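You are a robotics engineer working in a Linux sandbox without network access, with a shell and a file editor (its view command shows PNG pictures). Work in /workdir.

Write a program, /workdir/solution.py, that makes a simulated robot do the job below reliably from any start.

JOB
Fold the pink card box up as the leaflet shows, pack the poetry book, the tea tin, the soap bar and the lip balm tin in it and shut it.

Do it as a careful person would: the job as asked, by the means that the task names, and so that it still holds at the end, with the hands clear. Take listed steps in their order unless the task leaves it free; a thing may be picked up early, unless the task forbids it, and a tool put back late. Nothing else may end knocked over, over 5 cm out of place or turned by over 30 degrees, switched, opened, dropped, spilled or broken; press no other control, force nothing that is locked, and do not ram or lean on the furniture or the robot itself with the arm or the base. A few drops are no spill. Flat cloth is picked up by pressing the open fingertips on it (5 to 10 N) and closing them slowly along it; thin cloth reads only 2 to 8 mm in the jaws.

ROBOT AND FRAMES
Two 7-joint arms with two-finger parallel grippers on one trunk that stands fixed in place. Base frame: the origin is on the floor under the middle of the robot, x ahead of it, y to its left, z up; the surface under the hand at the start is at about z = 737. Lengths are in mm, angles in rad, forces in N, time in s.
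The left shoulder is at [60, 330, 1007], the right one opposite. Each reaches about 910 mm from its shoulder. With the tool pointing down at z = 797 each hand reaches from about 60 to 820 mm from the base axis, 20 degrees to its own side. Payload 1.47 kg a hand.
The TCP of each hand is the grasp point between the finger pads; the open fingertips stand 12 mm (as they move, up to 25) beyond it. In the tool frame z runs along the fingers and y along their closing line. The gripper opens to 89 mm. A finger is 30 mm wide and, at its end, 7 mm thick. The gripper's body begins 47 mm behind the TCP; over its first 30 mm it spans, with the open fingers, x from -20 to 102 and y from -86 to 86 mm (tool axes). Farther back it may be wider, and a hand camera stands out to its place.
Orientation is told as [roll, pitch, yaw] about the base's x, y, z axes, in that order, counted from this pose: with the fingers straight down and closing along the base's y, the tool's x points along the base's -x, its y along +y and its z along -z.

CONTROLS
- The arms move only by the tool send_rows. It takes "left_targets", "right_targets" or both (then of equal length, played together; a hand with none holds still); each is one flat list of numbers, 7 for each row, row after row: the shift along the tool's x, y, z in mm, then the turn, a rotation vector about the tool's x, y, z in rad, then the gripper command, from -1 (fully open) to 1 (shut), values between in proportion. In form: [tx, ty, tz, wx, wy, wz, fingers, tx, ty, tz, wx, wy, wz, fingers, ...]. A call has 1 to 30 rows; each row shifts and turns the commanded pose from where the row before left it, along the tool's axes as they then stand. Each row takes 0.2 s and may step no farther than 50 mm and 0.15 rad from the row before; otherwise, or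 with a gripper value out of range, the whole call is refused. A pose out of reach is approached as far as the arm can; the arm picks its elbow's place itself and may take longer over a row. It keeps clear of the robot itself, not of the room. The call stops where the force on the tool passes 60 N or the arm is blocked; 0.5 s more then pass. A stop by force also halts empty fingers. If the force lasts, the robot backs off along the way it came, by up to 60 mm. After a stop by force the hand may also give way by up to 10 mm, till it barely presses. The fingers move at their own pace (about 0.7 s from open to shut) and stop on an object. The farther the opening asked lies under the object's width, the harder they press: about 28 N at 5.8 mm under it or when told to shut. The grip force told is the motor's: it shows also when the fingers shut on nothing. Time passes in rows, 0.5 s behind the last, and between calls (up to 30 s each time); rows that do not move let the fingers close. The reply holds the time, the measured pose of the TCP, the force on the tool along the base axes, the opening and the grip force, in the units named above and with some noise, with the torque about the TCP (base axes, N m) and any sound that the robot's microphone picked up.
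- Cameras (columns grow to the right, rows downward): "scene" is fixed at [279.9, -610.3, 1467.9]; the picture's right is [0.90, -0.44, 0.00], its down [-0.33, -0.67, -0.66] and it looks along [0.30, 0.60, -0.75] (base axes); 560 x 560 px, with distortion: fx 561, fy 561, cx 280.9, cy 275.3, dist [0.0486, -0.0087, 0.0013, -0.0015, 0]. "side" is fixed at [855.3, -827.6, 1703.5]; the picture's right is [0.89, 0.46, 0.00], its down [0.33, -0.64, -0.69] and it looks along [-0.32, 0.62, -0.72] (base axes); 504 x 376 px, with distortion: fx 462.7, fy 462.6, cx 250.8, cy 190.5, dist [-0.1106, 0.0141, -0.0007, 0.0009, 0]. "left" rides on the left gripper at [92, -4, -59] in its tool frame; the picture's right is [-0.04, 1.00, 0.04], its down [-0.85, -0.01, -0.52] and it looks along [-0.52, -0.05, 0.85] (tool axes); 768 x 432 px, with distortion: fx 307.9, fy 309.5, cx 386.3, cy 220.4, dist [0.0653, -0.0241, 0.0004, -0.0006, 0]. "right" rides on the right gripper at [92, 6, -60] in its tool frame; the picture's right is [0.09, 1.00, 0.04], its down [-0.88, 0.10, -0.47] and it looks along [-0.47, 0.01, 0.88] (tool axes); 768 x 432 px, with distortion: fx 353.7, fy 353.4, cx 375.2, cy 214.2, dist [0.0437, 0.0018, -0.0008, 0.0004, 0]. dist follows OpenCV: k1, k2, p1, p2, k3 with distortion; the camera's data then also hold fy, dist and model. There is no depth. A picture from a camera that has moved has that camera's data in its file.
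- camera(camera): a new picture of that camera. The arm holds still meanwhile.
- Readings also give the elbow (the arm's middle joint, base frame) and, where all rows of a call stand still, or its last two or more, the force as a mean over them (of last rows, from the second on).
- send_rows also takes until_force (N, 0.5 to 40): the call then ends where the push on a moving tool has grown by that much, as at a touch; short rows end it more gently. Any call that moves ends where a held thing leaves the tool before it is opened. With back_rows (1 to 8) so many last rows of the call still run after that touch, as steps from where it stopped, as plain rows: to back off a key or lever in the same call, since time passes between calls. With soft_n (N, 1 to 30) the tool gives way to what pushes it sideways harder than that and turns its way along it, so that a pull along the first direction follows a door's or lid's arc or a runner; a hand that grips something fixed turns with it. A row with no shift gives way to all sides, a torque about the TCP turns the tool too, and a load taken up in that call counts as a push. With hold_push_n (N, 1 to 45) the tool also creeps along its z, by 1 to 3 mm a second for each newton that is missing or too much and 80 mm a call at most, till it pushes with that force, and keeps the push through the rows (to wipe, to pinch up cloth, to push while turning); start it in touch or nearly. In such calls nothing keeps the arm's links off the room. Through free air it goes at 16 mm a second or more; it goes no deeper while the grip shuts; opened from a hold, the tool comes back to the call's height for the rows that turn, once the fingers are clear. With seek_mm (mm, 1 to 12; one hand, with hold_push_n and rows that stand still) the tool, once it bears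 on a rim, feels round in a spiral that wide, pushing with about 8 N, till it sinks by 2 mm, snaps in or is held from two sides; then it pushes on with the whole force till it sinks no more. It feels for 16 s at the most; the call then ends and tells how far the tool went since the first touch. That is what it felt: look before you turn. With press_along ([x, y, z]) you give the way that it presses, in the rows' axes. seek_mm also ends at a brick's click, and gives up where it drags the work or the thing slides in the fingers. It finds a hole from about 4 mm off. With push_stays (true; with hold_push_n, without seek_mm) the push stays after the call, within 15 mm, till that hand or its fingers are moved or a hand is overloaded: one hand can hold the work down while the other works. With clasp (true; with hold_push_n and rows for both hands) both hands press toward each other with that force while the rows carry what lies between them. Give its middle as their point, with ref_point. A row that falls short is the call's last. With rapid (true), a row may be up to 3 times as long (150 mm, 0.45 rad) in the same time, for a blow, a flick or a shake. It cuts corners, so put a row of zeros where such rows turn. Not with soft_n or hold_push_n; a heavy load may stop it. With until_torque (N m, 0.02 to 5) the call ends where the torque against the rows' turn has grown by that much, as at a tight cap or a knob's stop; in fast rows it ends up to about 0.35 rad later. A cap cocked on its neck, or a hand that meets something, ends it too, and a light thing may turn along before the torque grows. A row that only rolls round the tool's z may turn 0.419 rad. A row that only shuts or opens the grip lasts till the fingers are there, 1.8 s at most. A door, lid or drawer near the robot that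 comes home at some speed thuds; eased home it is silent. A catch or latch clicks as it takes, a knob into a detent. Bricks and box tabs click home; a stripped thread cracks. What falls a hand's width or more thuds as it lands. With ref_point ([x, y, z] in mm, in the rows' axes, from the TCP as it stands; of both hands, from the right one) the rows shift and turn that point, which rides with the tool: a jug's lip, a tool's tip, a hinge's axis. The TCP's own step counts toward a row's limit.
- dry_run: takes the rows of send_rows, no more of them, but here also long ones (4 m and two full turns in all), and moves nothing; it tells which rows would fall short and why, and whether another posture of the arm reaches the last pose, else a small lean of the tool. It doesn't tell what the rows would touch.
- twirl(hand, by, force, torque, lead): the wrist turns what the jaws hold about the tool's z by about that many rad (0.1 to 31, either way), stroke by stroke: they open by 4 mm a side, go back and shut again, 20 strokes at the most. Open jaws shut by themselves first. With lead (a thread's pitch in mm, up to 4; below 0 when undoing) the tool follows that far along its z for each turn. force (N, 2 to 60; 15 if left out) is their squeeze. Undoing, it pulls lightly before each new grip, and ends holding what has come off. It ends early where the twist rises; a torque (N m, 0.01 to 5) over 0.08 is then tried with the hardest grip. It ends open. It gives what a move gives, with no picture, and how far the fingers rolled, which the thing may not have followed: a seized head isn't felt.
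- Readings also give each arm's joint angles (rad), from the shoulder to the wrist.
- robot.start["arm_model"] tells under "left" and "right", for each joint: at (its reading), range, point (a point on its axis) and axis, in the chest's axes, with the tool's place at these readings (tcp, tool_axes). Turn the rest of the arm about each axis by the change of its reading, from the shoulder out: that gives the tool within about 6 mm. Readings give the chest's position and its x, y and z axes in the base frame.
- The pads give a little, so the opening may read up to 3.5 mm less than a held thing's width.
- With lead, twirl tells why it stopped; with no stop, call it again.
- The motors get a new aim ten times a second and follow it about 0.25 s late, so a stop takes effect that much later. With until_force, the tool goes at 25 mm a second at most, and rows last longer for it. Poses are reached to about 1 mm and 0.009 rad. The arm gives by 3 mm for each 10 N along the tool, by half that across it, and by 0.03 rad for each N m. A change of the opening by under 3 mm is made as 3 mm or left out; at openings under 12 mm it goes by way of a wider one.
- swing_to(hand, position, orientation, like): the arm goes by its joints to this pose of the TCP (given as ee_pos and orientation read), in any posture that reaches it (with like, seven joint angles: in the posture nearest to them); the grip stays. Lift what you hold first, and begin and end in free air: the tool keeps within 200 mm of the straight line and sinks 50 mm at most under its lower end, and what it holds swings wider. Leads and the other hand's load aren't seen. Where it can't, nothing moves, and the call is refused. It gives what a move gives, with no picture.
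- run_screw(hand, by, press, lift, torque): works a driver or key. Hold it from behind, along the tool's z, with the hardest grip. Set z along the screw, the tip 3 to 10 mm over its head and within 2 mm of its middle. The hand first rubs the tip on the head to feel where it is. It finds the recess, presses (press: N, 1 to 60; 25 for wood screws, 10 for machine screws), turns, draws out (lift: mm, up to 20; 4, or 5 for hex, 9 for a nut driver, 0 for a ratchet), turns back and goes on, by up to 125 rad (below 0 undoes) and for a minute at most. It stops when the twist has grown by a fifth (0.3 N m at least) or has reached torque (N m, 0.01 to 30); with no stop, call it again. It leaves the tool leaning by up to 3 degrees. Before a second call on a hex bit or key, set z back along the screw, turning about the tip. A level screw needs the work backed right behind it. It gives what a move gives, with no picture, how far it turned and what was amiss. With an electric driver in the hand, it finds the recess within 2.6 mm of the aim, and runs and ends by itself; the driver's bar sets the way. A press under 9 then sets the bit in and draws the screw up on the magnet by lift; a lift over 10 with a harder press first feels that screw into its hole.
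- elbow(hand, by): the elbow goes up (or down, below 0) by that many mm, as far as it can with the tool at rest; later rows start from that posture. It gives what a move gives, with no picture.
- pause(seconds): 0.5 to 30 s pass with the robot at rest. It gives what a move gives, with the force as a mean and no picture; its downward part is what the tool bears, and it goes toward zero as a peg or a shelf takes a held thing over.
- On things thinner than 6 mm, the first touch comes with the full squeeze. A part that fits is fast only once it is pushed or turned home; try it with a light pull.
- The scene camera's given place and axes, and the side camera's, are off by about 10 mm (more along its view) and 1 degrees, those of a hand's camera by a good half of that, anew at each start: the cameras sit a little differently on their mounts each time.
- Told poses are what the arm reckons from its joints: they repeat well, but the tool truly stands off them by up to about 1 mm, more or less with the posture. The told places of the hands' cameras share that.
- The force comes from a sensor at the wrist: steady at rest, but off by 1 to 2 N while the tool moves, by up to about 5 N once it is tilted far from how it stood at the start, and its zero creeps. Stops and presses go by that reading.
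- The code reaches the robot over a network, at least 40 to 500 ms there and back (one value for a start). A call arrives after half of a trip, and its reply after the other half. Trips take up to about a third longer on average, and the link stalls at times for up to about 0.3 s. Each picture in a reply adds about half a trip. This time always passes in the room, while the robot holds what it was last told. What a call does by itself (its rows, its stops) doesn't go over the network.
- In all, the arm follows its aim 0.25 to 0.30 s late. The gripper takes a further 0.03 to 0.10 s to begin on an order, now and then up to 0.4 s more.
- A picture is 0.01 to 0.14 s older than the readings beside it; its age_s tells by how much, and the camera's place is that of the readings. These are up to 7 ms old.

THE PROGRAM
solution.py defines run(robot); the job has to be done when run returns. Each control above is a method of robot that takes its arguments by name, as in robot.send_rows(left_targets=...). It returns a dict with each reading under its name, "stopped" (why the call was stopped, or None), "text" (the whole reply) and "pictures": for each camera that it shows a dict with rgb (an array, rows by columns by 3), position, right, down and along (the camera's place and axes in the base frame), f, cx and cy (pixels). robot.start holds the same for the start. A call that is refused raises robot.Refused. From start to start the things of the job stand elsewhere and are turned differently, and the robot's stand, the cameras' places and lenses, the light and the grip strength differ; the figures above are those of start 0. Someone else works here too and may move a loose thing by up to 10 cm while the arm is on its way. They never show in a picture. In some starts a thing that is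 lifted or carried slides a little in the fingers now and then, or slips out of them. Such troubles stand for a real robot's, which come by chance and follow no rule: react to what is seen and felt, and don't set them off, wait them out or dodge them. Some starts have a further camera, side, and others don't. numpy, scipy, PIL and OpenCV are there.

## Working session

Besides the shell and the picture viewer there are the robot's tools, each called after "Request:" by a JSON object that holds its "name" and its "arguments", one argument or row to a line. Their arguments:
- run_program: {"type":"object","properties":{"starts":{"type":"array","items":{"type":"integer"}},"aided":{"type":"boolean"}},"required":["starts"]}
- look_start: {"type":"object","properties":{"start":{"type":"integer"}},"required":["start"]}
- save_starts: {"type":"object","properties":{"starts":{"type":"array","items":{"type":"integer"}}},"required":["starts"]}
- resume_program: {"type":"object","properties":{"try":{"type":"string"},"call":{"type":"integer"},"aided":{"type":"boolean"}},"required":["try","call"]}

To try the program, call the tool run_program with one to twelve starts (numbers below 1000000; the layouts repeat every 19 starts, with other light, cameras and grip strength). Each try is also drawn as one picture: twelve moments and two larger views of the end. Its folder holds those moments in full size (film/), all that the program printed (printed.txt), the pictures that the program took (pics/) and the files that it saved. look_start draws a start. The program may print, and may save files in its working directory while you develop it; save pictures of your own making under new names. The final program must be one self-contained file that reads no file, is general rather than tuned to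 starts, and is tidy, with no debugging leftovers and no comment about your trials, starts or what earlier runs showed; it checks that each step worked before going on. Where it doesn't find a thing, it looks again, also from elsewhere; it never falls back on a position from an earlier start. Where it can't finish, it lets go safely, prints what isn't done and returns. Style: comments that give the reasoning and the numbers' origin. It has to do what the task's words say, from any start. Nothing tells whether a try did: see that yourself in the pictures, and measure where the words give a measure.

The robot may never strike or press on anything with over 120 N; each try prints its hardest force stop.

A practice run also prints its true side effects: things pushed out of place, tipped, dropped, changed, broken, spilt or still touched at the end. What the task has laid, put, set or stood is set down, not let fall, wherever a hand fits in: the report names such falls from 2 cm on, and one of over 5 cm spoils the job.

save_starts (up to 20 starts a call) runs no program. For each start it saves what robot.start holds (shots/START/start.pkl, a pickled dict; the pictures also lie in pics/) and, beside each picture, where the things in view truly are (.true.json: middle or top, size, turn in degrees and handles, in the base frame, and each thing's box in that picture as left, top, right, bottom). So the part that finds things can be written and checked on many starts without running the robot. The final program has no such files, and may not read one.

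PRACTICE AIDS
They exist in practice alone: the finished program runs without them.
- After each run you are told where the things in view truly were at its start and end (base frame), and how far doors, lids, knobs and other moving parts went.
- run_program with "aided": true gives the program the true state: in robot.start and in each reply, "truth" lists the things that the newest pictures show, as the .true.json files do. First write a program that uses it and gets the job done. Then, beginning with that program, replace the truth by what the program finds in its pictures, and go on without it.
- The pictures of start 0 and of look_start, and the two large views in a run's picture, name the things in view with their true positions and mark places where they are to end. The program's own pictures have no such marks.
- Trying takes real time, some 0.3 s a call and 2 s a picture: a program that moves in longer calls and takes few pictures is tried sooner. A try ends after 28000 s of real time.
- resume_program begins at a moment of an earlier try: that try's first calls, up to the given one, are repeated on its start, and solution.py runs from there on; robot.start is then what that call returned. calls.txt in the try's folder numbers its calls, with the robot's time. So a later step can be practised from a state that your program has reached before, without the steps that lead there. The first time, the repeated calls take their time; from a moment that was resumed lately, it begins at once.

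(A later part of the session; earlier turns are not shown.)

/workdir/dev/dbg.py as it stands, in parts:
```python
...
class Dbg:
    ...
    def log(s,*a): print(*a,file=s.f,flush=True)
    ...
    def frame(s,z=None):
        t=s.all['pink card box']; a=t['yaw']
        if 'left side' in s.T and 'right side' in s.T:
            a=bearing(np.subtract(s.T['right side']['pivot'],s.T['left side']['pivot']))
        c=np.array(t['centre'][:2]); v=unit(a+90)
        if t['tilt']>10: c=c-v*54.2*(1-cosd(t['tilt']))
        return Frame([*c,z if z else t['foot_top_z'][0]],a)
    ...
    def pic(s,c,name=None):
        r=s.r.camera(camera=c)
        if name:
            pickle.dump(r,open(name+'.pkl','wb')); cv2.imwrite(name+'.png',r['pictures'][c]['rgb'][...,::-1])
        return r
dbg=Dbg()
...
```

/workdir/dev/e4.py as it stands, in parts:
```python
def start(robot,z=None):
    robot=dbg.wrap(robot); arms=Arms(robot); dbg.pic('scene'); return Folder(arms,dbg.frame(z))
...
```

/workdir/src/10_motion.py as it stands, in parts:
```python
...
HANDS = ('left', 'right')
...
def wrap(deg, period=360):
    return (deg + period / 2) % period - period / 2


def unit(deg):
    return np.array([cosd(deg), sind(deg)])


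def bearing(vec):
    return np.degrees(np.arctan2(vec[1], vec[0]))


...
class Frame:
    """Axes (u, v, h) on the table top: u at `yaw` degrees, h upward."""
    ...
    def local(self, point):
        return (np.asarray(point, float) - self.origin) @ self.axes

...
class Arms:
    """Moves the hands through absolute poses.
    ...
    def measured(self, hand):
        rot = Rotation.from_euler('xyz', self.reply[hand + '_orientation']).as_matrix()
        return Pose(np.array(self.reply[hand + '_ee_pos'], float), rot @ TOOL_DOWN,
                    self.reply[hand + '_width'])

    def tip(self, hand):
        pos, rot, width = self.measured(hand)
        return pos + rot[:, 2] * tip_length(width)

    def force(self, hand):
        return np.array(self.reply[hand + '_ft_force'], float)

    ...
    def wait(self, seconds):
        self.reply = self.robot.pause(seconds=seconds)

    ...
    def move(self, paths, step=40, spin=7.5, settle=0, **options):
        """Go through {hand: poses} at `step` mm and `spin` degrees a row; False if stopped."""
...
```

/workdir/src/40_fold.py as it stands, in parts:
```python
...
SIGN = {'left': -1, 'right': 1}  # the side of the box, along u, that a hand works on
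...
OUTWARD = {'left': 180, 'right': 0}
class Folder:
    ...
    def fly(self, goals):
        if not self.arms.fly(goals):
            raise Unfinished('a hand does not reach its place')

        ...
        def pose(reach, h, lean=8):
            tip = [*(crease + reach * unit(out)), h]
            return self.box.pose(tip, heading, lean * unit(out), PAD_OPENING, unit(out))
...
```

```bash
cd /workdir && cat dev/build.sh dev/dbg.py dev/e4.py dev/e2.py dev/last.sh dev/util.py
```

```text
#!/bin/bash
# usage: build.sh [experiment file]   (no argument: final, debug lines stripped)
cd /workdir
if [ -z "$1" ]; then cat src/*.py | grep -v '#D$' > solution.py
else cat src/*.py dev/dbg.py "$@" > solution.py; fi
python -c "import ast;ast.parse(open('/workdir/solution.py').read())"
import pickle
np.set_printoptions(precision=1,suppress=True,linewidth=200)
class Dbg:
    def __init__(s): s.f=open('log.txt','w'); s.n=0; s.T={}; s.all={}; s.t=0
    def log(s,*a): print(*a,file=s.f,flush=True)
    def note(s,r):
        s.T={t['name'].replace('pink card box ',''):t for t in r.get('truth',[])}; s.all.update(s.T); s.t=r.get('time',s.t)
    def wrap(s,robot):
        d=s
        class W:
            start=robot.start; Refused=robot.Refused
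            def __getattr__(w,name):
                def f(**k):
                    r=getattr(robot,name)(**k); d.n+=1; d.note(r)
                    if name not in('camera','dry_run'):
                        ex=[l for l in r['text'].split('\n') if not l.startswith(('left_','right_','time','chest','left joints','right joints','stops so far'))]
                        if ex: d.log(f'  [{d.n}] TEXT',' | '.join(ex)[:260])
                    return r
                return f
        s.note(robot.start); s.r=W(); return s.r
    def frame(s,z=None):
        t=s.all['pink card box']; a=t['yaw']
        if 'left side' in s.T and 'right side' in s.T:
            a=bearing(np.subtract(s.T['right side']['pivot'],s.T['left side']['pivot']))
        c=np.array(t['centre'][:2]); v=unit(a+90)
        if t['tilt']>10: c=c-v*54.2*(1-cosd(t['tilt']))
        return Frame([*c,z if z else t['foot_top_z'][0]],a)
    def show(s,job,tag,*hs):
        o=f'[{s.n}] {tag}'; b=job.box; A=job.arms
        for h in hs: o+=f" {h[0]} tip{b.local(A.tip(h))} F{A.force(h)@b.axes} w{A.reply[h+'_width']}"
        o+=' '+' '.join(f"{''.join(x[0] for x in n.split()).upper()}={t['now']:.0f}" for n,t in sorted(s.T.items()) if 'now' in t and abs(t['now'])>2.5 and abs(t['now']-getattr(s,'prev',{}).get(n,0))>1.5)
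        s.prev={**getattr(s,'prev',{}),**{n:t['now'] for n,t in s.T.items() if 'now' in t and abs(t['now']-getattr(s,'prev',{}).get(n,0))>1.5}}
        if 'pink card box' in s.T:
            t=s.T['pink card box']; o+=f" box{b.local(t['centre'])} {t['yaw']:.0f} {t['tilt']}"
        s.log(' '.join(o.split()))
    def state(s):
        s.log('STATE',' '.join(f"{''.join(x[0] for x in n.split()).upper()}={t['now']:.0f}" for n,t in sorted(s.all.items()) if 'now' in t))
    def pic(s,c,name=None):
        r=s.r.camera(camera=c)
        if name:
            pickle.dump(r,open(name+'.pkl','wb')); cv2.imwrite(name+'.png',r['pictures'][c]['rgb'][...,::-1])
        return r
dbg=Dbg()
dbg.model={'left': {'at': [1.59663, -0.67265, -1.14162, 2.12703, -0.61505, 1.37706, -2.45009], 'range': [[-3.05433, 3.05433], [-2.02458, 2.05949], [-3.05433, 3.05433], [-0.05236, 3.15905], [-3.05433, 3.05433], [-1.65806, 3.10669], [-3.05433, 3.05433]], 'point': [[60.0, 330.0, 0.0], [60.0, 330.0, 0.0], [64.7, 512.5, 229.2], [112.0, 494.2, 242.8], [408.9, 306.8, 238.8], [408.9, 306.8, 238.8], [467.5, 258.4, 141.8]], 'axis': [[0.0, 0.0, -1.0], [0.9997, -0.0257, 0.0], [-0.016, -0.6229, -0.7821], [0.4343, 0.7002, -0.5666], [-0.7564, 0.6251, 0.1928], [0.637, 0.7709, -0.0006], [0.0005, 0.0003, 1.0]], 'slides': [False, False, False, False, False, False, False], 'tcp': [467.4, 258.3, -8.0], 'tool_axes': [[-1.0, -0.001, 0.0005], [-0.001, 1.0, -0.0003], [-0.0005, -0.0003, -1.0]]}, 'right': {'at': [1.76592, -0.62797, -1.33204, 2.06787, -0.63338, 1.30551, -2.46371], 'range': [[-3.05433, 3.05433], [-2.02458, 2.05949], [-3.05433, 3.05433], [-0.05236, 3.15905], [-3.05433, 3.05433], [-1.65806, 3.10669], [-3.05433, 3.05433]], 'point': [[60.0, -330.0, 0.0], [60.0, -330.0, 0.0], [93.4, -498.9, 237.1], [141.5, -479.1, 244.4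], [440.3, -297.1, 214.3], [440.3, -297.1, 214.3], [499.3, -249.5, 117.2]], 'axis': [[0.0, 0.0, 1.0], [-0.981, -0.1939, 0.0], [0.1139, -0.5763, 0.8092], [-0.3845, 0.7255, 0.5708], [0.7509, 0.6055, -0.2638], [-0.6278, 0.7784, 0.0], [-0.0013, -0.0011, -1.0]], 'slides': [False, False, False, False, False, False, False], 'tcp': [499.1, -249.6, -32.6], 'tool_axes': [[-1.0, -0.0007, 0.0013], [-0.0007, 1.0, -0.0011], [-0.0013, -0.0011, -1.0]]}}
def start(robot,z=None):
    robot=dbg.wrap(robot); arms=Arms(robot); dbg.pic('scene'); return Folder(arms,dbg.frame(z))
def refr(f): f.box=dbg.frame(f.box.origin[2])
def run(robot):
    f=start(robot,731.6)
    try:
        f.pins['left']=(f.arms.measured('left'),0)
        f.overfold('right', np.array([55, FLAP_V]), 90, 0, FLAP, 4.5, 90); f.pins={}; f.withdraw(*HANDS,height=130)
        f.fly({'left':f.box.pose([-220,0,200])}); f.tray_down('right'); refr(f)
        f.fly({'right':f.box.pose([100,-30,200],90),'left':f.box.pose([-150,-60,150],270)})
        f.shut('right'); dbg.pic('scene','s'); dbg.pic('left','h'); f.arms.wait(10); f.withdraw(*HANDS,height=170); dbg.show(f,'rel'); f.arms.wait(10); dbg.pic('right','w'); dbg.pic('scene'); dbg.show(f,'end')
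    finally: dbg.state()
#!/bin/bash
# print last log; join named pictures to /tmp/v.png
cd /workdir; R=$(ls -d runs/* | tail -1); date +%T; echo $R; cat $R/log.txt
[ -f "$R/$1.png" ] && python -c "
import cv2,numpy as np,sys
I=[cv2.imread('$R/'+n+'.png') for n in sys.argv[1:]]; I=[cv2.resize(i,(i.shape[1]*360//i.shape[0],360),interpolation=cv2.INTER_AREA) for i in I if i is not None]
cv2.imwrite('/tmp/v.png',(255*(np.hstack(I)/255)**.65).astype('uint8'))" "$@"
true
import numpy as np, cv2, pickle
def proj(p,X):
    X=np.asarray(X,float); d=X-p['position']
    z=d@p['along']; x=d@p['right']/z; y=d@p['down']/z
    k1,k2,p1,p2,k3=p['dist']; r2=x*x+y*y; f=1+k1*r2+k2*r2*r2
    return np.stack([p['f']*(x*f+2*p1*x*y+p2*(r2+2*x*x))+p['cx'],p['fy']*(y*f+p1*(r2+2*y*y)+2*p2*x*y)+p['cy']],-1)
def rect(p,o,a,b,ra,rb,s,grid=None,gamma=1):
    A=np.arange(ra[0],ra[1],1/s); B=np.arange(rb[1],rb[0],-1/s)
    X=np.array(o)+A[None,:,None]*np.array(a)+B[:,None,None]*np.array(b)
    m=proj(p,X).astype('f4'); im=cv2.remap(np.ascontiguousarray(p['rgb'][...,::-1]),m[...,0],m[...,1],cv2.INTER_CUBIC)
    im=(255*(im/255)**gamma).astype('uint8')
    if grid:
        ov=im.copy()
        for x in range(int(np.ceil(ra[0]/grid))*grid,ra[1],grid):
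            c=int((x-ra[0])*s); cv2.line(ov,(c,0),(c,9999),(0,255,0)); cv2.putText(im,str(x),(c+1,10),0,.35,(255,0,0))
        for y in range(int(np.ceil(rb[0]/grid))*grid,rb[1],grid):
            c=int((rb[1]-y)*s); cv2.line(ov,(0,c),(9999,c),(0,255,0)); cv2.putText(im,str(y),(0,c-1),0,.35,(255,0,0))
        im=cv2.addWeighted(im,.8,ov,.2,0)
    return im
```

```bash
cd /workdir && cat /tmp/lay.py; cat shots/0/pics/000_scene.true.json | head -c 5000; ls shots/0/pics; python - <<'E'
import pickle
s=pickle.load(open('shots/0/start.pkl','rb'))
print(s.keys()); 
for k,p in s['pictures'].items(): print(k,{a:(b if a!='rgb' else b.shape) for a,b in p.items()})
print(s['text'][:3000])
E
```

```text
import sys,json,pickle,glob; sys.path.insert(0,'dev')
from util import *
H=[(0,-146),(101.5,-146),(104.5,-104),(137.5,-105),(148,-85),(148,79),(137.5,99),(103.5,97),(133,142),(133,175),(103.5,188),(97,195.4),(86,230.2),(0,230.2)]
O=np.array(H+[(-u,v) for u,v in H[::-1]])
T=[]
for n in range(19):
    s=pickle.load(open(f'shots/{n}/start.pkl','rb')); th={}
    for f in glob.glob(f'shots/{n}/pics/*.true.json'): th.update({t['name']:t for t in json.load(open(f))['things']})
    z=th['pink card box']['foot_top_z'][0]; sc=.3
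    im=rect(s['pictures']['scene'],(0,0,z),(0,-1,0),(1,0,0),(-600,600),(50,1000),sc,gamma=.7)
    px=lambda x,y:(int((600-y)*sc),int((1000-x)*sc))
    cv2.polylines(im,[np.array([px(395+v,-u) for u,v in O])],True,(255,0,0)); cv2.circle(im,px(437,0),int(214*sc),(0,160,0))
    for k in ('poetry book','tea tin','soap bar','lip balm tin'):
        if k in th: cv2.circle(im,px(*th[k]['centre'][:2]),10,(0,0,255))
    cv2.putText(im,f"{n} {th['pink card box']['yaw']:.0f}",(2,14),0,.5,(0,255,255),2); T.append(im)
T.append(T[0]*0)
cv2.imwrite('/tmp/v.png',np.vstack([np.hstack(T[i:i+5]) for i in range(0,20,5)]))
{"time_s": 0.0, "things": [{"name": "pink card box", "centre": [551.0, -74.0, 739.0], "size": [213.0, 108.0, 3.0], "yaw": -82.0, "tilt": 0, "foot_top_z": [737.0, 740.0], "box": [227, 252, 349, 361]}, {"name": "poetry book", "centre": [671.0, 244.0, 745.0], "size": [43.0, 64.0, 16.0], "yaw": -51.0, "tilt": 0, "foot_top_z": [737.0, 753.0], "box": [281, 165, 286, 179]}, {"name": "pink card box inside", "top": [553.0, -73.0, 740.0], "size": [186.0, 71.0], "yaw": -82.0}, {"name": "tea tin", "centre": [458.0, -300.0, 747.0], "size": [39.0, 65.0, 19.0], "yaw": -13.0, "tilt": 0, "foot_top_z": [737.0, 756.0], "box": [279, 408, 316, 459]}, {"name": "soap bar", "centre": [406.0, 211.0, 746.0], "size": [33.0, 54.0, 17.0], "yaw": 9.0, "tilt": 0, "foot_top_z": [737.0, 754.0], "box": [139, 207, 167, 234]}, {"name": "lip balm tin", "centre": [625.0, -289.0, 746.0], "size": [40.0, 40.0, 18.0], "yaw": 123.0, "tilt": 0, "foot_top_z": [737.0, 755.0], "box": [378, 368, 406, 397]}, {"name": "pink card box left front ear", "centre": [455.0, 41.0, 739.0], "handles": [[436.0, 30.0, 739.0]], "moves": "turns", "axis": [-0.15, 0.99, 0.0], "pivot": [482.0, 46.0, 739.0], "now": -0.0, "shut_open": [90.0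, 0.0], "box": [192, 263, 227, 288]}, {"name": "pink card box left side", "centre": [532.0, 53.0, 739.0], "moves": "turns", "axis": [0.99, 0.15, 0.0], "pivot": [535.0, 32.0, 739.0], "now": 0.0, "shut_open": [90.0, 0.0], "box": [218, 239, 275, 275]}, {"name": "pink card box left back ear", "centre": [606.0, 64.0, 739.0], "handles": [[626.0, 58.0, 739.0]], "moves": "turns", "axis": [0.15, -0.99, 0.0], "pivot": [582.0, 61.0, 739.0], "now": 0.0, "shut_open": [90.0, 0.0], "box": [264, 232, 297, 252]}, {"name": "pink card box right front ear", "centre": [493.0, -212.0, 739.0], "handles": [[472.0, -211.0, 739.0]], "moves": "turns", "axis": [-0.15, 0.99, 0.0], "pivot": [520.0, -208.0, 739.0], "now": -0.0, "shut_open": [90.0, 0.0], "box": [269, 361, 312, 392]}, {"name": "pink card box inner wall", "centre": [427.0, -92.0, 739.0], "handles": [[414.0, -94.0, 739.0]], "moves": "turns", "axis": [-0.15, 0.99, 0.0], "pivot": [448.0, -89.0, 739.0], "now": -0.0, "shut_open": [90.0, 0.0], "box": [182, 289, 268, 387]}, {"name": "pink card box wall top", "centre": [451.0, -89.0, 739.0], "moves": "turns", "axis": [-0.15, 0.99, 0.0], "pivot": [455.0, -88.0, 739.0], "now": -0.0, "shut_open": [90.0, 0.0], "box": [203, 287, 271, 375]}, {"name": "pink card box front wall", "centre": [476.0, -85.0, 739.0], "moves": "turns", "axis": [-0.15, 0.99, 0.0], "pivot": [497.0, -82.0, 739.0], "now": -0.0, "shut_open": [90.0, 0.0], "box": [204, 276, 296, 375]}, {"name": "pink card box right side", "centre": [570.0, -200.0, 739.0], "moves": "turns", "axis": [-0.99, -0.15, 0.0], "pivot": [567.0, -179.0, 739.0], "now": 0.0, "shut_open": [90.0, 0.0], "box": [298, 330, 365, 379]}, {"name": "pink card box left lid wing", "centre": [681.0, 64.0, 739.0], "handles": [[689.0, 77.0, 739.0]], "moves": "turns", "axis": [0.99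, 0.15, 0.0], "pivot": [681.0, 49.0, 739.0], "now": 0.0, "shut_open": [90.0, 0.0], "box": [299, 217, 336, 242]}, {"name": "pink card box back wall", "centre": [626.0, -62.0, 739.0], "moves": "turns", "axis": [0.15, -0.99, 0.0], "pivot": [604.0, -66.0, 739.0], "now": -0.0, "shut_open": [90.0, 0.0], "box": [277, 242, 370, 329]}]}000_left.json
000_left.png
000_left.true.json
000_right.json
000_right.png
000_right.true.json
000_scene.json
000_scene.png
000_scene.true.json
000_side.json
000_side.png
000_side.true.json
dict_keys(['stopped', 'text', 'time', 'left_ee_pos', 'left_orientation', 'left_ft_force', 'left_wrist_torque', 'left_width', 'left_grasp_force', 'left_joint angles', 'left_elbow', 'right_ee_pos', 'right_orientation', 'right_ft_force', 'right_wrist_torque', 'right_width', 'right_grasp_force', 'right_joint angles', 'right_elbow', 'chest position', 'chest axes', 'pictures', 'arm_model'])
scene {'position': array([ 279.9, -610.3, 1467.9]), 'right': array([ 0.8958, -0.4444,  0.    ]), 'down': array([-0.3322, -0.6695, -0.6644]), 'along': array([ 0.2953,  0.5951, -0.7474]), 'f': 561.0, 'cx': 280.9, 'cy': 275.3, 'fy': 561.0, 'dist': array([ 0.0486, -0.0087,  0.0013, -0.0015,  0.    ]), 'model': 'radial', 'age_s': 0.037, 'rgb': (560, 560, 3)}
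right {'position': array([ 302.3, -237.1, 1134.6]), 'right': array([-0.0914,  0.995 , -0.04  ]), 'down': array([0.8776, 0.0995, 0.4691]), 'along': array([ 0.4707,  0.0078, -0.8823]), 'f': 353.7, 'cx': 375.2, 'cy': 214.2, 'fy': 353.4, 'dist': array([ 0.0437,  0.0018, -0.0008,  0.0004,  0.    ]), 'model': 'radial', 'age_s': 0.045, 'rgb': (432, 768, 3)}
left {'position': array([ 347.8,  140.8, 1096. ]), 'right': array([ 0.0372,  0.9986, -0.0379]), 'down': array([ 0.8539, -0.012 ,  0.5204]), 'along': array([ 0.5191, -0.0516, -0.8531]), 'f': 307.9, 'cx': 386.3, 'cy': 220.4, 'fy': 309.5, 'dist': array([ 0.0653, -0.0241,  0.0004, -0.0006,  0.    ]), 'model': 'radial', 'age_s': 0.027, 'rgb': (432, 768, 3)}
side {'position': array([ 855.3, -827.6, 1703.5]), 'right': array([0.8878, 0.4602, 0.    ]), 'down': array([ 0.3316, -0.6397, -0.6934]), 'along': array([-0.3191,  0.6156, -0.7206]), 'f': 462.7, 'cx': 250.8, 'cy': 190.5, 'fy': 462.6, 'dist': array([-0.1106,  0.0141, -0.0007,  0.0009,  0.    ]), 'model': 'radial', 'age_s': 0.049, 'rgb': (376, 504, 3)}
time: 0.0
left_ee_pos: [439.1, 145.1, 1036.3]
left_orientation: [0.0, 0.0, 0.0]
left_ft_force: [0.0, 0.0, 0.0]
left_wrist_torque: [0.0, 0.0, 0.0]
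left_width: 88.7
left_grasp_force: 0.0
left_joint angles: [0.843, -0.206, -0.353, 2.047, -0.073, 1.29, -2.625]
left_elbow: [65.9, 351.1, 1304.0]
right_ee_pos: [394.8, -241.8, 1075.0]
right_orientation: [0.0, 0.0, 0.0]
right_ft_force: [0.0, 0.0, 0.0]
right_wrist_torque: [0.0, 0.0, 0.0]
right_width: 88.7
right_grasp_force: 0.0
right_joint angles: [1.117, -0.593, -0.628, 2.147, -0.335, 1.499, -2.541]
right_elbow: [31.0, -459.0, 1273.8]
chest position: [-0.1, -0.1, 1007.0]
chest axes: [[1.0, -0.0001, 0.0], [0.0001, 1.0, 0.0], [0.0, 0.0, 1.0]]
```

View /workdir/dev/scenes0.png

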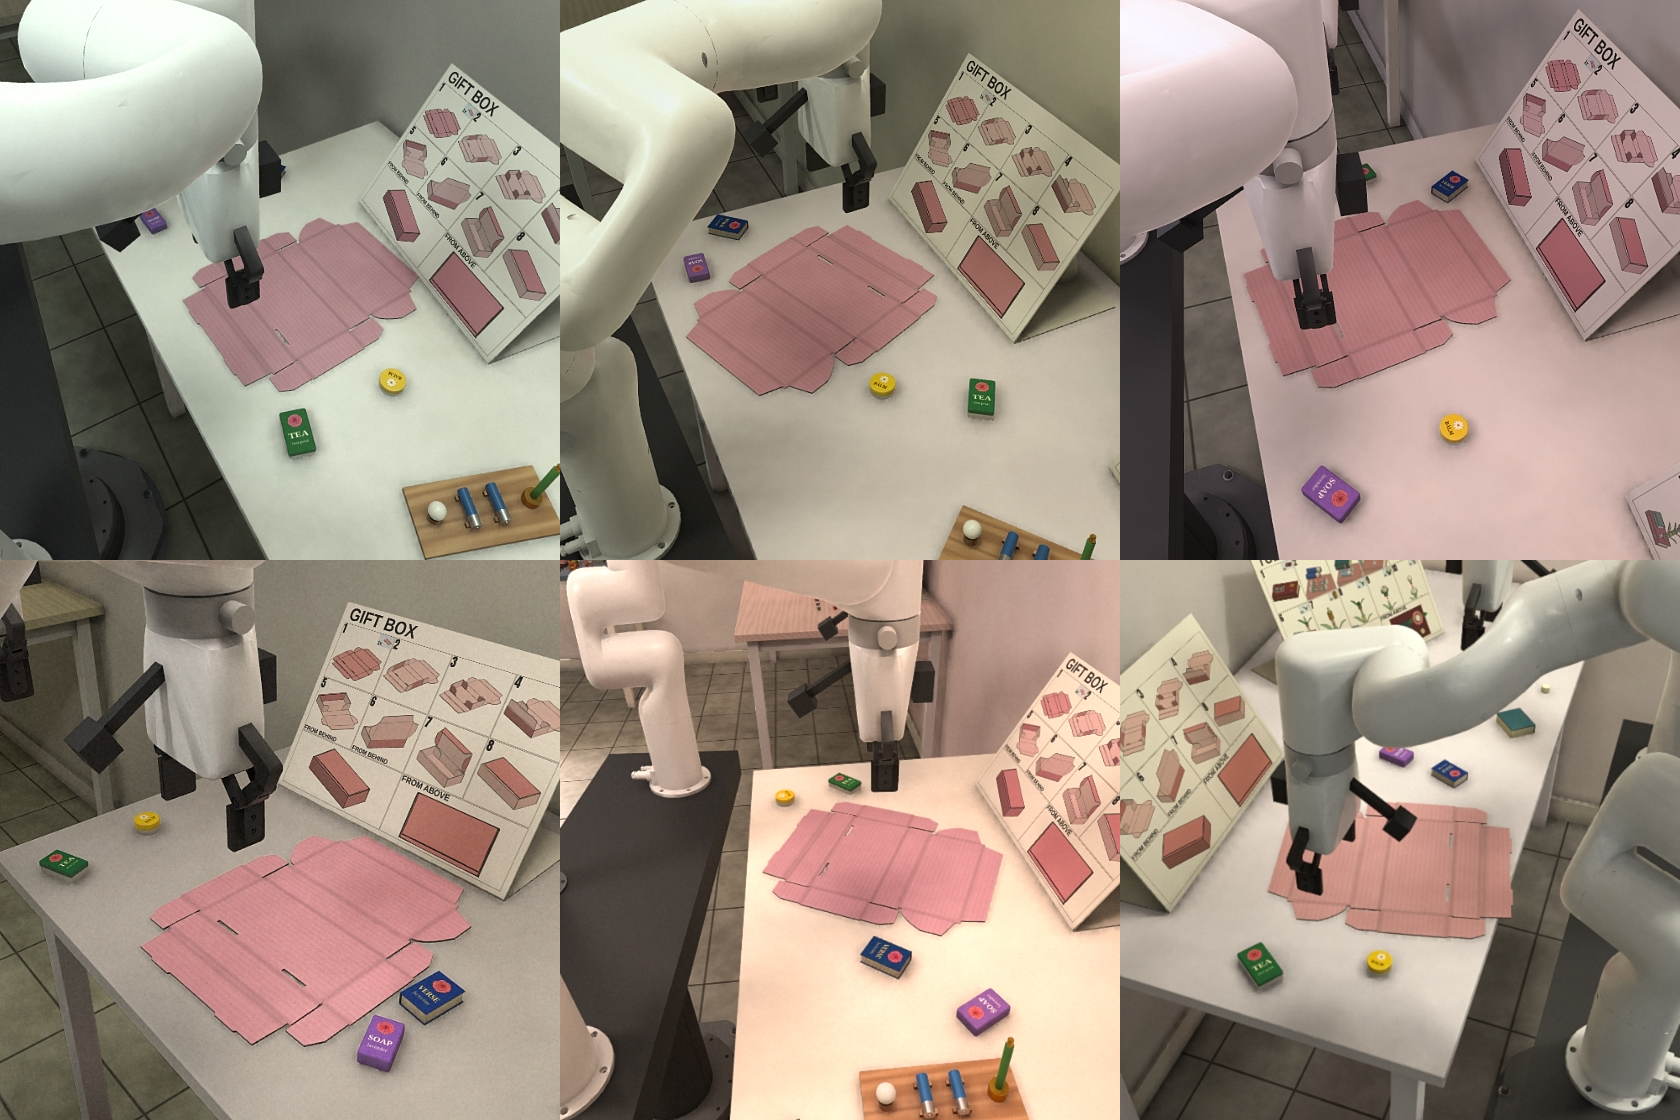

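Request:
{"name": "save_starts", "arguments": {
  "starts": [19,20,21,22,23,24,25,26,27,28,29,30,31,32,34,35,36,37,38,39]
}}

```text
shots/19: start.pkl, pics/000_scene.true.json, pics/000_right.true.json, pics/000_left.true.json, pics/000_side.true.json
shots/20: start.pkl, pics/000_scene.true.json, pics/000_right.true.json, pics/000_left.true.json, pics/000_side.true.json
shots/21: start.pkl, pics/000_scene.true.json, pics/000_right.true.json, pics/000_left.true.json, pics/000_side.true.json
shots/22: start.pkl, pics/000_scene.true.json, pics/000_right.true.json, pics/000_left.true.json, pics/000_side.true.json
shots/23: start.pkl, pics/000_scene.true.json, pics/000_right.true.json, pics/000_left.true.json, pics/000_side.true.json
shots/24: start.pkl, pics/000_scene.true.json, pics/000_right.true.json, pics/000_left.true.json, pics/000_side.true.json
shots/25: start.pkl, pics/000_scene.true.json, pics/000_right.true.json, pics/000_left.true.json, pics/000_side.true.json
shots/26: start.pkl, pics/000_scene.true.json, pics/000_right.true.json, pics/000_left.true.json, pics/000_side.true.json
shots/27: start.pkl, pics/000_scene.true.json, pics/000_right.true.json, pics/000_left.true.json, pics/000_side.true.json
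shots/28: start.pkl, pics/000_scene.true.json, pics/000_right.true.json, pics/000_left.true.json, pics/000_side.true.json
shots/29: start.pkl, pics/000_scene.true.json, pics/000_right.true.json, pics/000_left.true.json, pics/000_side.true.json
shots/30: start.pkl, pics/000_scene.true.json, pics/000_right.true.json, pics/000_left.true.json, pics/000_side.true.json
shots/31: start.pkl, pics/000_scene.true.json, pics/000_right.true.json, pics/000_left.true.json, pics/000_side.true.json
shots/32: start.pkl, pics/000_scene.true.json, pics/000_right.true.json, pics/000_left.true.json, pics/000_side.true.json
shots/34: start.pkl, pics/000_scene.true.json, pics/000_right.true.json, pics/000_left.true.json, pics/000_side.true.json
shots/35: start.pkl, pics/000_scene.true.json, pics/000_right.true.json, pics/000_left.true.json, pics/000_side.true.json
shots/36: start.pkl, pics/000_scene.true.json, pics/000_right.true.json, pics/000_left.true.json, pics/000_side.true.json
shots/37: start.pkl, pics/000_scene.true.json, pics/000_right.true.json, pics/000_left.true.json, pics/000_side.true.json
shots/38: start.pkl, pics/000_scene.true.json, pics/000_right.true.json, pics/000_left.true.json, pics/000_side.true.json
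shots/39: start.pkl, pics/000_scene.true.json, pics/000_right.true.json, pics/000_left.true.json, pics/000_side.true.json
```

Request:
{"name": "save_starts", "arguments": {
  "starts": [1007,1008,1009,1010,1011,1012,1013,1014,1015,1016,1017,1018,1019,1020,1021,1022,1023,1024,1025,1026]
}}

```text
shots/1007: start.pkl, pics/000_scene.true.json, pics/000_right.true.json, pics/000_left.true.json, pics/000_side.true.json
shots/1008: start.pkl, pics/000_scene.true.json, pics/000_right.true.json, pics/000_left.true.json, pics/000_side.true.json
shots/1009: start.pkl, pics/000_scene.true.json, pics/000_right.true.json, pics/000_left.true.json, pics/000_side.true.json
shots/1010: start.pkl, pics/000_scene.true.json, pics/000_right.true.json, pics/000_left.true.json, pics/000_side.true.json
shots/1011: start.pkl, pics/000_scene.true.json, pics/000_right.true.json, pics/000_left.true.json, pics/000_side.true.json
shots/1012: start.pkl, pics/000_scene.true.json, pics/000_right.true.json, pics/000_left.true.json, pics/000_side.true.json
shots/1013: start.pkl, pics/000_scene.true.json, pics/000_right.true.json, pics/000_left.true.json, pics/000_side.true.json
shots/1014: start.pkl, pics/000_scene.true.json, pics/000_right.true.json, pics/000_left.true.json, pics/000_side.true.json
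shots/1015: start.pkl, pics/000_scene.true.json, pics/000_right.true.json, pics/000_left.true.json, pics/000_side.true.json
shots/1016: start.pkl, pics/000_scene.true.json, pics/000_right.true.json, pics/000_left.true.json, pics/000_side.true.json
shots/1017: start.pkl, pics/000_scene.true.json, pics/000_right.true.json, pics/000_left.true.json, pics/000_side.true.json
shots/1018: start.pkl, pics/000_scene.true.json, pics/000_right.true.json, pics/000_left.true.json, pics/000_side.true.json
shots/1019: start.pkl, pics/000_scene.true.json, pics/000_right.true.json, pics/000_left.true.json, pics/000_side.true.json
shots/1020: start.pkl, pics/000_scene.true.json, pics/000_right.true.json, pics/000_left.true.json, pics/000_side.true.json
shots/1021: start.pkl, pics/000_scene.true.json, pics/000_right.true.json, pics/000_left.true.json, pics/000_side.true.json
shots/1022: start.pkl, pics/000_scene.true.json, pics/000_right.true.json, pics/000_left.true.json, pics/000_side.true.json
shots/1023: start.pkl, pics/000_scene.true.json, pics/000_right.true.json, pics/000_left.true.json, pics/000_side.true.json
shots/1024: start.pkl, pics/000_scene.true.json, pics/000_right.true.json, pics/000_left.true.json, pics/000_side.true.json
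shots/1025: start.pkl, pics/000_scene.true.json, pics/000_right.true.json, pics/000_left.true.json, pics/000_side.true.json
shots/1026: start.pkl, pics/000_scene.true.json, pics/000_right.true.json, pics/000_left.true.json, pics/000_side.true.json
```

```bash
cd /workdir && python - <<'E'
import json,glob,os,numpy as np
S=sorted(map(int,os.listdir('shots')),key=lambda n:(n%19,n))
N=('poetry book','tea tin','soap bar','lip balm tin'); sz={k:[] for k in N}; tilts=set(); bs=set(); now=0
for n in S:
    th={}
    for f in glob.glob(f'shots/{n}/pics/*.true.json'): th.update({t['name']:t for t in json.load(open(f))['things']})
    b=th['pink card box']; bs.add(tuple(b['size'])); now=max([now]+[abs(t['now']) for t in th.values() if 'now' in t])
    o=f"{n:4d} {b['centre'][0]:.0f},{b['centre'][1]:.0f} {b['yaw']:.0f} z{b['foot_top_z'][0]:.0f} |"
    for k in N:
        if k in th:
            c=th[k]['centre']; sz[k].append(th[k]['size']); tilts.add(th[k]['tilt'])
            r=min(np.hypot(c[0]-60,c[1]-330),np.hypot(c[0]-60,c[1]+330))
            o+=f" {k[0]}{c[0]:.0f},{c[1]:.0f}"+(f"(R{r:.0f})" if r>660 else '')
    print(o)
for k in N: print(k,np.min(sz[k],0),np.max(sz[k],0))
print(tilts,bs,now)
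E
```

```text
   0 551,-74 -82 z737 | p671,244 t458,-300 s406,211 l625,-289
  19 551,-74 -82 z737 | p671,244 t458,-300 s406,211 l625,-289
  38 551,-74 -82 z737 | p671,244 t458,-300 s406,211 l625,-289
1007 551,-74 -82 z737 | p671,244 t458,-300 s406,211 l625,-289
1026 551,-74 -82 z737 | p671,244 t458,-300 s406,211 l625,-289
   1 471,-55 109 z740 | p381,177 t553,-366 s293,94 l442,-281
  20 471,-55 109 z740 | p381,177 t553,-366 s293,94 l442,-281
  39 471,-55 109 z740 | p381,177 t553,-366 s293,94 l442,-281
1008 471,-55 109 z740 | p381,177 t553,-366 s293,94 l442,-281
   2 437,129 -78 z750 | p642,313 t487,374 s357,-180 l524,-132
  21 437,129 -78 z750 | p642,313 t487,374 s357,-180 l524,-132
1009 437,129 -78 z750 | p642,313 t487,374 s357,-180 l524,-132
   3 594,-76 -86 z742 | p645,-257 t439,213 s557,-270 l581,238
  22 594,-76 -86 z742 | p645,-257 t439,213 s557,-270 l581,238
1010 594,-76 -86 z742 | p645,-257 t439,213 s557,-270 l581,238
   4 435,70 -113 z735 | p458,-167 t408,299 s575,-262 l287,251
  23 435,70 -113 z735 | p458,-167 t408,299 s575,-262 l287,251
1011 435,70 -113 z735 | p458,-167 t408,299 s575,-262 l287,251
   5 409,73 -75 z740 | p432,-162 t550,352 s542,-181 l395,289
  24 409,73 -75 z740 | p432,-162 t550,352 s542,-181 l395,289
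1012 409,73 -75 z740 | p432,-162 t550,352 s542,-181 l395,289
   6 529,-1 101 z731 | p481,-230 t648,235 s513,287 l572,-203
  25 529,-1 101 z731 | p481,-230 t648,235 s513,287 l572,-203
1013 529,-1 101 z731 | p481,-230 t648,235 s513,287 l572,-203
   7 507,-36 161 z740 | p445,-321 t482,175 s388,292 l302,-151
  26 507,-36 161 z740 | p445,-321 t482,175 s388,292 l302,-151
1014 507,-36 161 z740 | p445,-321 t482,175 s388,292 l302,-151
   8 544,-5 -43 z740 | p354,166 t757,-145(R721) s622,-219 l450,206
  27 544,-5 -43 z740 | p354,166 t757,-145(R721) s622,-219 l450,206
1015 544,-5 -43 z740 | p354,166 t757,-145(R721) s622,-219 l450,206
   9 478,36 -98 z749 | p620,-207 t326,286 s502,250 l502,-308
  28 478,36 -98 z749 | p620,-207 t326,286 s502,250 l502,-308
1016 478,36 -98 z749 | p620,-207 t326,286 s502,250 l502,-308
  10 476,27 -80 z746 | p620,-189 t485,-224 s416,203 l603,267
  29 476,27 -80 z746 | p620,-189 t485,-224 s416,203 l603,267
1017 476,27 -80 z746 | p620,-189 t485,-224 s416,203 l603,267
  11 459,39 -91 z738 | p505,-176 t407,315 s350,-180 l560,272
  30 459,39 -91 z738 | p505,-176 t407,315 s350,-180 l560,272
1018 459,39 -91 z738 | p505,-176 t407,315 s350,-180 l560,272
  12 559,35 -40 z734 | p379,172 t723,-121(R695) s447,230 l809,-106(R782)
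  31 559,35 -40 z734 | p379,172 t723,-121(R695) s447,230 l809,-106(R782)
1019 559,35 -40 z734 | p379,172 t723,-121(R695) s447,230 l809,-106(R782)
  13 549,-23 -60 z747 | p538,226 t629,256 s538,-250 l666,-191
  32 549,-23 -60 z747 | p538,226 t629,256 s538,-250 l666,-191
1020 549,-23 -60 z747 | p538,226 t629,256 s538,-250 l666,-191
  14 434,17 -95 z732 | p488,-271 t659,208 s429,266 l322,-209
1021 434,17 -95 z732 | p488,-271 t659,208 s429,266 l322,-209
  15 525,21 -93 z742 | p435,258 t629,-237 s463,-213 l664,220
  34 525,21 -93 z742 | p435,258 t629,-237 s463,-213 l664,220
1022 525,21 -93 z742 | p435,258 t629,-237 s463,-213 l664,220
  16 410,-15 -97 z746 | p679,282 t362,-319 s491,-261 l614,164
  35 410,-15 -97 z746 | p679,282 t362,-319 s491,-261 l614,164
1023 410,-15 -97 z746 | p679,282 t362,-319 s491,-261 l614,164
  17 496,6 -76 z734 | p474,285 t437,-294 s406,245 l561,-242
  36 496,6 -76 z734 | p474,285 t437,-294 s406,245 l561,-242
1024 496,6 -76 z734 | p474,285 t437,-294 s406,245 l561,-242
  18 474,68 156 z747 | p353,274 t607,-157 s435,-212 l340,378
  37 474,68 156 z747 | p353,274 t607,-157 s435,-212 l340,378
1025 474,68 156 z747 | p353,274 t607,-157 s435,-212 l340,378
poetry book [37. 56. 16.] [43. 64. 18.]
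tea tin [35. 58. 17.] [40. 66. 19.]
soap bar [33. 54. 17.] [39. 63. 19.]
lip balm tin [36. 36. 17.] [41. 41. 19.]
{0} {(213.0, 108.0, 3.0)} 0
```

```bash
cd /workdir
cat > dev/e5.py <<'E'
def run(robot):
    robot=dbg.wrap(robot); arms=Arms(robot); room=Frame([0,0,0],-90); out={}
    for tag,x,y,hd in (('A',270,160,{'left':270,'right':270}),('C',560,160,{'left':90,'right':90}),('B',480,230,OUTWARD)):
        ok=arms.fly({h:room.pose([SIGN[h]*y,x,1050],hd[h],width=0) for h in HANDS}); dbg.log(tag,ok,dbg.t)
        for h in HANDS: out[tag+h]=dbg.pic(h)['pictures'][h]; out[tag+h]['tool']=tuple(arms.measured(h))
    for c in ('scene','side'):
        if c in robot.start['pictures']: out[c]=dbg.pic(c)['pictures'][c]
    out['truth']=dict(dbg.all); box=dbg.frame()
    for n in ('poetry book','tea tin','soap bar','lip balm tin'):
        t=dbg.all[n]; c=np.array(t['centre']); h='left' if c[1]>0 else 'right'
        hd=bearing(c[:2]-[60,-330*SIGN[h]]); lean=-unit(hd)*np.clip((np.linalg.norm(c[:2]-[60,-330*SIGN[h]])-660)/4,0,35)
        head=min((t['yaw']+90,t['yaw']-90),key=lambda a:abs(wrap(a-hd)))
        ok=arms.fly({h:Frame([0,0,box.origin[2]],0).pose([c[0],c[1],90],head,lean,70)}) if c[0]<600 else None
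        out[n]=dbg.pic(h)['pictures'][h]; out[n]['tool']=tuple(arms.measured(h)); out[n]['hand']=h; out[n]['truth']=dict(dbg.all); dbg.log(n,ok,c,dbg.all[n]['centre'])
        arms.fly({h:room.pose([SIGN[h]*230,450,1000],OUTWARD[h],width=0)})
    h='right'
    arms.fly({h:room.pose(room.local(box.origin+[0,0,25]),0)})
    arms.move({h:room.pose(room.local(box.origin+[0,0,-15]),0)},step=2,until_force=4)
    dbg.log('touch',box.local(arms.tip(h)),arms.force(h)); arms.wait(.5); dbg.log('touch',box.local(arms.tip(h)),arms.force(h))
    arms.fly({h:room.pose(room.local(box.origin+[0,0,100]),0)})
    pickle.dump(out,open('survey.pkl','wb'))
E
dev/build.sh dev/e5.py
```

```text
(no output)
```

Request:
{"name": "run_program", "arguments": {
  "starts": [1007,1008,1009,1010,1011,1012,1013,1014,1015,1019,1020,1025],
  "aided": true
}}

```text
start 1007: the program ran to its end; ended at 50 s after 29 calls; force stops 0; side effects: none; picture: runs/040_start1007/film.png
truly, at the start (base frame, mm): pink card box middle [551.0, -74.0, 739.0], turned -82.0 degrees; poetry book middle [671.0, 244.0, 745.0], turned -51.0 degrees; pink card box inside top [553.0, -73.0, 740.0], turned -82.0 degrees; tea tin middle [458.0, -300.0, 747.0], turned -13.0 degrees; soap bar middle [406.0, 211.0, 746.0], turned 9.0 degrees; lip balm tin middle [625.0, -289.0, 746.0], turned 123.0 degrees; pink card box left front ear middle [455.0, 41.0, 739.0], turned to -0.0 degrees (shut 90.0, open 0.0); pink card box right front ear middle [493.0, -212.0, 739.0], turned to -0.0 degrees (shut 90.0, open 0.0); pink card box left side middle [532.0, 53.0, 739.0], turned to 0.0 degrees (shut 90.0, open 0.0); pink card box inner wall middle [427.0, -92.0, 739.0], turned to -0.0 degrees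 (shut 90.0, open 0.0); pink card box wall top middle [451.0, -89.0, 739.0], turned to -0.0 degrees (shut 90.0, open 0.0); pink card box front wall middle [476.0, -85.0, 739.0], turned to -0.0 degrees (shut 90.0, open 0.0); pink card box right side middle [570.0, -200.0, 739.0], turned to 0.0 degrees (shut 90.0, open 0.0); pink card box left back ear middle [606.0, 64.0, 739.0], turned to 0.0 degrees (shut 90.0, open 0.0); pink card box right back ear middle [644.0, -189.0, 739.0], turned to 0.0 degrees (shut 90.0, open 0.0); pink card box left lid wing middle [681.0, 64.0, 739.0], turned to 0.0 degrees (shut 90.0, open 0.0)
truly, at the end (base frame, mm): pink card box middle [552.0, -73.0, 739.0], turned -82.0 degrees; poetry book middle [671.0, 244.0, 745.0], turned -51.0 degrees; pink card box inside top [553.0, -73.0, 740.0], turned -82.0 degrees; tea tin middle [458.0, -300.0, 747.0], turned -13.0 degrees; soap bar middle [406.0, 211.0, 746.0], turned 9.0 degrees; lip balm tin middle [625.0, -289.0, 746.0], turned 123.0 degrees; pink card box front wall middle [477.0, -84.0, 739.0], turned to 0.0 degrees (shut 90.0, open 0.0); pink card box back wall middle [627.0, -62.0, 739.0], turned to -0.0 degrees (shut 90.0, open 0.0); pink card box wall top middle [452.0, -88.0, 739.0], turned to -0.0 degrees (shut 90.0, open 0.0); pink card box inner wall middle [428.0, -92.0, 739.0], turned to -0.0 degrees (shut 90.0, open 0.0); pink card box right side middle [570.0, -200.0, 739.0], turned to 0.0 degrees (shut 90.0, open 0.0); pink card box left side middle [533.0, 53.0, 739.0], turned to 0.0 degrees (shut 90.0, open 0.0); pink card box lid middle [696.0, -52.0, 739.0], turned to 0.0 degrees (shut 90.0, open 0.0); pink card box right back ear middle [645.0, -189.0, 739.0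], turned to 0.0 degrees (shut 90.0, open 0.0); pink card box right front ear middle [493.0, -211.0, 739.0], turned to 0.0 degrees (shut 90.0, open 0.0); pink card box left back ear middle [607.0, 64.0, 739.0], turned to 0.0 degrees (shut 90.0, open 0.0)
truly, parts that move: pink card box left front ear turns from 90 (shut) to 0 (open) degrees: -0 at the start, -0 to -0 on the way, -0 at the end; pink card box right front ear turns from 90 (shut) to 0 (open) degrees: -0 at the start, -0 to -0 on the way, 0 at the end; pink card box left side turns from 90 (shut) to 0 (open) degrees: 0 at the start, 0 to 0 on the way, 0 at the end; pink card box inner wall turns from 90 (shut) to 0 (open) degrees: -0 at the start, -0 to -0 on the way, -0 at the end; pink card box wall top turns from 90 (shut) to 0 (open) degrees: -0 at the start, -0 to -0 on the way, -0 at the end; pink card box front wall turns from 90 (shut) to 0 (open) degrees: -0 at the start, -0 to -0 on the way, 0 at the end; pink card box right side turns from 90 (shut) to 0 (open) degrees: 0 at the start, 0 to 0 on the way, 0 at the end; pink card box left back ear turns from 90 (shut) to 0 (open) degrees: 0 at the start, 0 to 0 on the way, 0 at the end

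start 1008: the program ran to its end; ended at 61 s after 27 calls; force stops 0; side effects: none; picture: runs/040_start1008/film.png
truly, at the start (base frame, mm): pink card box middle [471.0, -55.0, 742.0], turned 109.0 degrees; poetry book middle [381.0, 177.0, 748.0], turned -137.0 degrees; pink card box inside top [470.0, -55.0, 743.0], turned 109.0 degrees; tea tin middle [553.0, -366.0, 750.0], turned -37.0 degrees; soap bar middle [293.0, 94.0, 749.0], turned 171.0 degrees; lip balm tin middle [442.0, -281.0, 749.0], turned -56.0 degrees; pink card box right side middle [430.0, 67.0, 742.0], turned to 0.0 degrees (shut 90.0, open 0.0); pink card box right front ear middle [504.0, 92.0, 742.0], turned to -0.0 degrees (shut 90.0, open 0.0); pink card box right back ear middle [359.0, 42.0, 742.0], turned to 0.0 degrees (shut 90.0, open 0.0); pink card box left back ear middle [442.0, -200.0, 742.0], turned to 0.0 degrees (shut 90.0, open 0.0); pink card box left lid wing middle [369.0, -214.0, 742.0], turned to 0.0 degrees (shut 90.0, open 0.0); pink card box front wall middle [543.0, -30.0, 742.0], turned to -0.0 degrees (shut 90.0, open 0.0); pink card box left side middle [513.0, -176.0, 742.0], turned to 0.0 degrees (shut 90.0, open 0.0); pink card box wall top middle [567.0, -22.0, 742.0], turned to -0.0 degrees (shut 90.0, open 0.0); pink card box inner wall middle [590.0, -14.0, 742.0], turned to -0.0 degrees (shut 90.0, open 0.0); pink card box right lid wing middle [293.0, 8.0, 742.0], turned to 0.0 degrees (shut 90.0, open 0.0)
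truly, at the end (base frame, mm): pink card box middle [471.0, -55.0, 742.0], turned 109.0 degrees; poetry book middle [381.0, 177.0, 748.0], turned -137.0 degrees; pink card box inside top [470.0, -55.0, 743.0], turned 109.0 degrees; tea tin middle [553.0, -366.0, 750.0], turned -37.0 degrees; soap bar middle [293.0, 94.0, 749.0], turned 171.0 degrees; lip balm tin middle [442.0, -281.0, 749.0], turned -56.0 degrees; pink card box back wall middle [400.0, -79.0, 742.0], turned to 0.0 degrees (shut 90.0, open 0.0); pink card box front wall middle [543.0, -30.0, 742.0], turned to -0.0 degrees (shut 90.0, open 0.0); pink card box wall top middle [567.0, -22.0, 742.0], turned to 0.0 degrees (shut 90.0, open 0.0); pink card box inner wall middle [590.0, -14.0, 742.0], turned to 0.0 degrees (shut 90.0, open 0.0); pink card box left side middle [513.0, -176.0, 742.0], turned to 0.0 degrees (shut 90.0, open 0.0); pink card box right side middle [430.0, 67.0, 742.0], turned to -0.0 degrees (shut 90.0, open 0.0); pink card box lid middle [333.0, -102.0, 742.0], turned to -0.0 degrees (shut 90.0, open 0.0); pink card box left back ear middle [442.0, -200.0, 742.0], turned to 0.0 degrees (shut 90.0, open 0.0); pink card box right back ear middle [359.0, 42.0, 742.0], turned to 0.0 degrees (shut 90.0, open 0.0); pink card box left front ear middle [586.0, -151.0, 742.0], turned to -0.0 degrees (shut 90.0, open 0.0)
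truly, parts that move: pink card box right side turns from 90 (shut) to 0 (open) degrees: 0 at the start, 0 to 0 on the way, -0 at the end; pink card box right front ear turns from 90 (shut) to 0 (open) degrees: -0 at the start, -0 to -0 on the way, -0 at the end; pink card box right back ear turns from 90 (shut) to 0 (open) degrees: 0 at the start, 0 to 0 on the way, 0 at the end; pink card box left back ear turns from 90 (shut) to 0 (open) degrees: 0 at the start, 0 to 0 on the way, 0 at the end; pink card box left lid wing turns from 90 (shut) to 0 (open) degrees: 0 at the start, 0 to 0 on the way, 0 at the end; pink card box front wall turns from 90 (shut) to 0 (open) degrees: -0 at the start, -0 to -0 on the way, -0 at the end; pink card box left side turns from 90 (shut) to 0 (open) degrees: 0 at the start, 0 to 0 on the way, 0 at the end; pink card box wall top turns from 90 (shut) to 0 (open) degrees: -0 at the start, -0 to -0 on the way, 0 at the end

start 1009: the program ran to its end; ended at 43 s after 26 calls; force stops 0; side effects: none; picture: runs/040_start1009/film.png
truly, at the start (base frame, mm): pink card box middle [437.0, 129.0, 751.0], turned -78.0 degrees; poetry book middle [642.0, 313.0, 758.0], turned -55.0 degrees; pink card box inside top [439.0, 129.0, 753.0], turned -78.0 degrees; tea tin middle [487.0, 374.0, 759.0], turned -73.0 degrees; soap bar middle [357.0, -180.0, 759.0], turned -139.0 degrees; lip balm tin middle [524.0, -132.0, 758.0], turned -84.0 degrees; pink card box right front ear middle [387.0, -12.0, 751.0], turned to -0.0 degrees (shut 90.0, open 0.0); pink card box right side middle [464.0, 4.0, 751.0], turned to 0.0 degrees (shut 90.0, open 0.0); pink card box left back ear middle [484.0, 270.0, 751.0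], turned to 0.0 degrees (shut 90.0, open 0.0); pink card box left side middle [411.0, 255.0, 751.0], turned to 0.0 degrees (shut 90.0, open 0.0); pink card box front wall middle [363.0, 113.0, 751.0], turned to -0.0 degrees (shut 90.0, open 0.0); pink card box left lid wing middle [558.0, 275.0, 751.0], turned to 0.0 degrees (shut 90.0, open 0.0); pink card box wall top middle [339.0, 108.0, 751.0], turned to -0.0 degrees (shut 90.0, open 0.0); pink card box inner wall middle [315.0, 103.0, 751.0], turned to -0.0 degrees (shut 90.0, open 0.0); pink card box right back ear middle [537.0, 19.0, 751.0], turned to 0.0 degrees (shut 90.0, open 0.0); pink card box left front ear middle [335.0, 238.0, 751.0], turned to -0.0 degrees (shut 90.0, open 0.0)
truly, at the end (base frame, mm): pink card box middle [437.0, 129.0, 751.0], turned -78.0 degrees; poetry book middle [642.0, 313.0, 758.0], turned -55.0 degrees; pink card box inside top [439.0, 130.0, 753.0], turned -78.0 degrees; tea tin middle [487.0, 374.0, 759.0], turned -73.0 degrees; soap bar middle [357.0, -180.0, 759.0], turned -139.0 degrees; lip balm tin middle [524.0, -132.0, 758.0], turned -84.0 degrees; pink card box front wall middle [363.0, 114.0, 751.0], turned to 0.0 degrees (shut 90.0, open 0.0); pink card box back wall middle [512.0, 145.0, 751.0], turned to -0.0 degrees (shut 90.0, open 0.0); pink card box wall top middle [339.0, 109.0, 751.0], turned to -0.0 degrees (shut 90.0, open 0.0); pink card box inner wall middle [315.0, 104.0, 751.0], turned to -0.0 degrees (shut 90.0, open 0.0); pink card box left side middle [411.0, 255.0, 751.0], turned to 0.0 degrees (shut 90.0, open 0.0); pink card box right side middle [464.0, 4.0, 751.0], turned to 0.0 degrees (shut 90.0, open 0.0); pink card box lid middle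 [581.0, 159.0, 751.0], turned to 0.0 degrees (shut 90.0, open 0.0); pink card box left back ear middle [485.0, 270.0, 751.0], turned to 0.0 degrees (shut 90.0, open 0.0); pink card box left front ear middle [335.0, 238.0, 751.0], turned to 0.0 degrees (shut 90.0, open 0.0); pink card box right back ear middle [537.0, 20.0, 751.0], turned to 0.0 degrees (shut 90.0, open 0.0)
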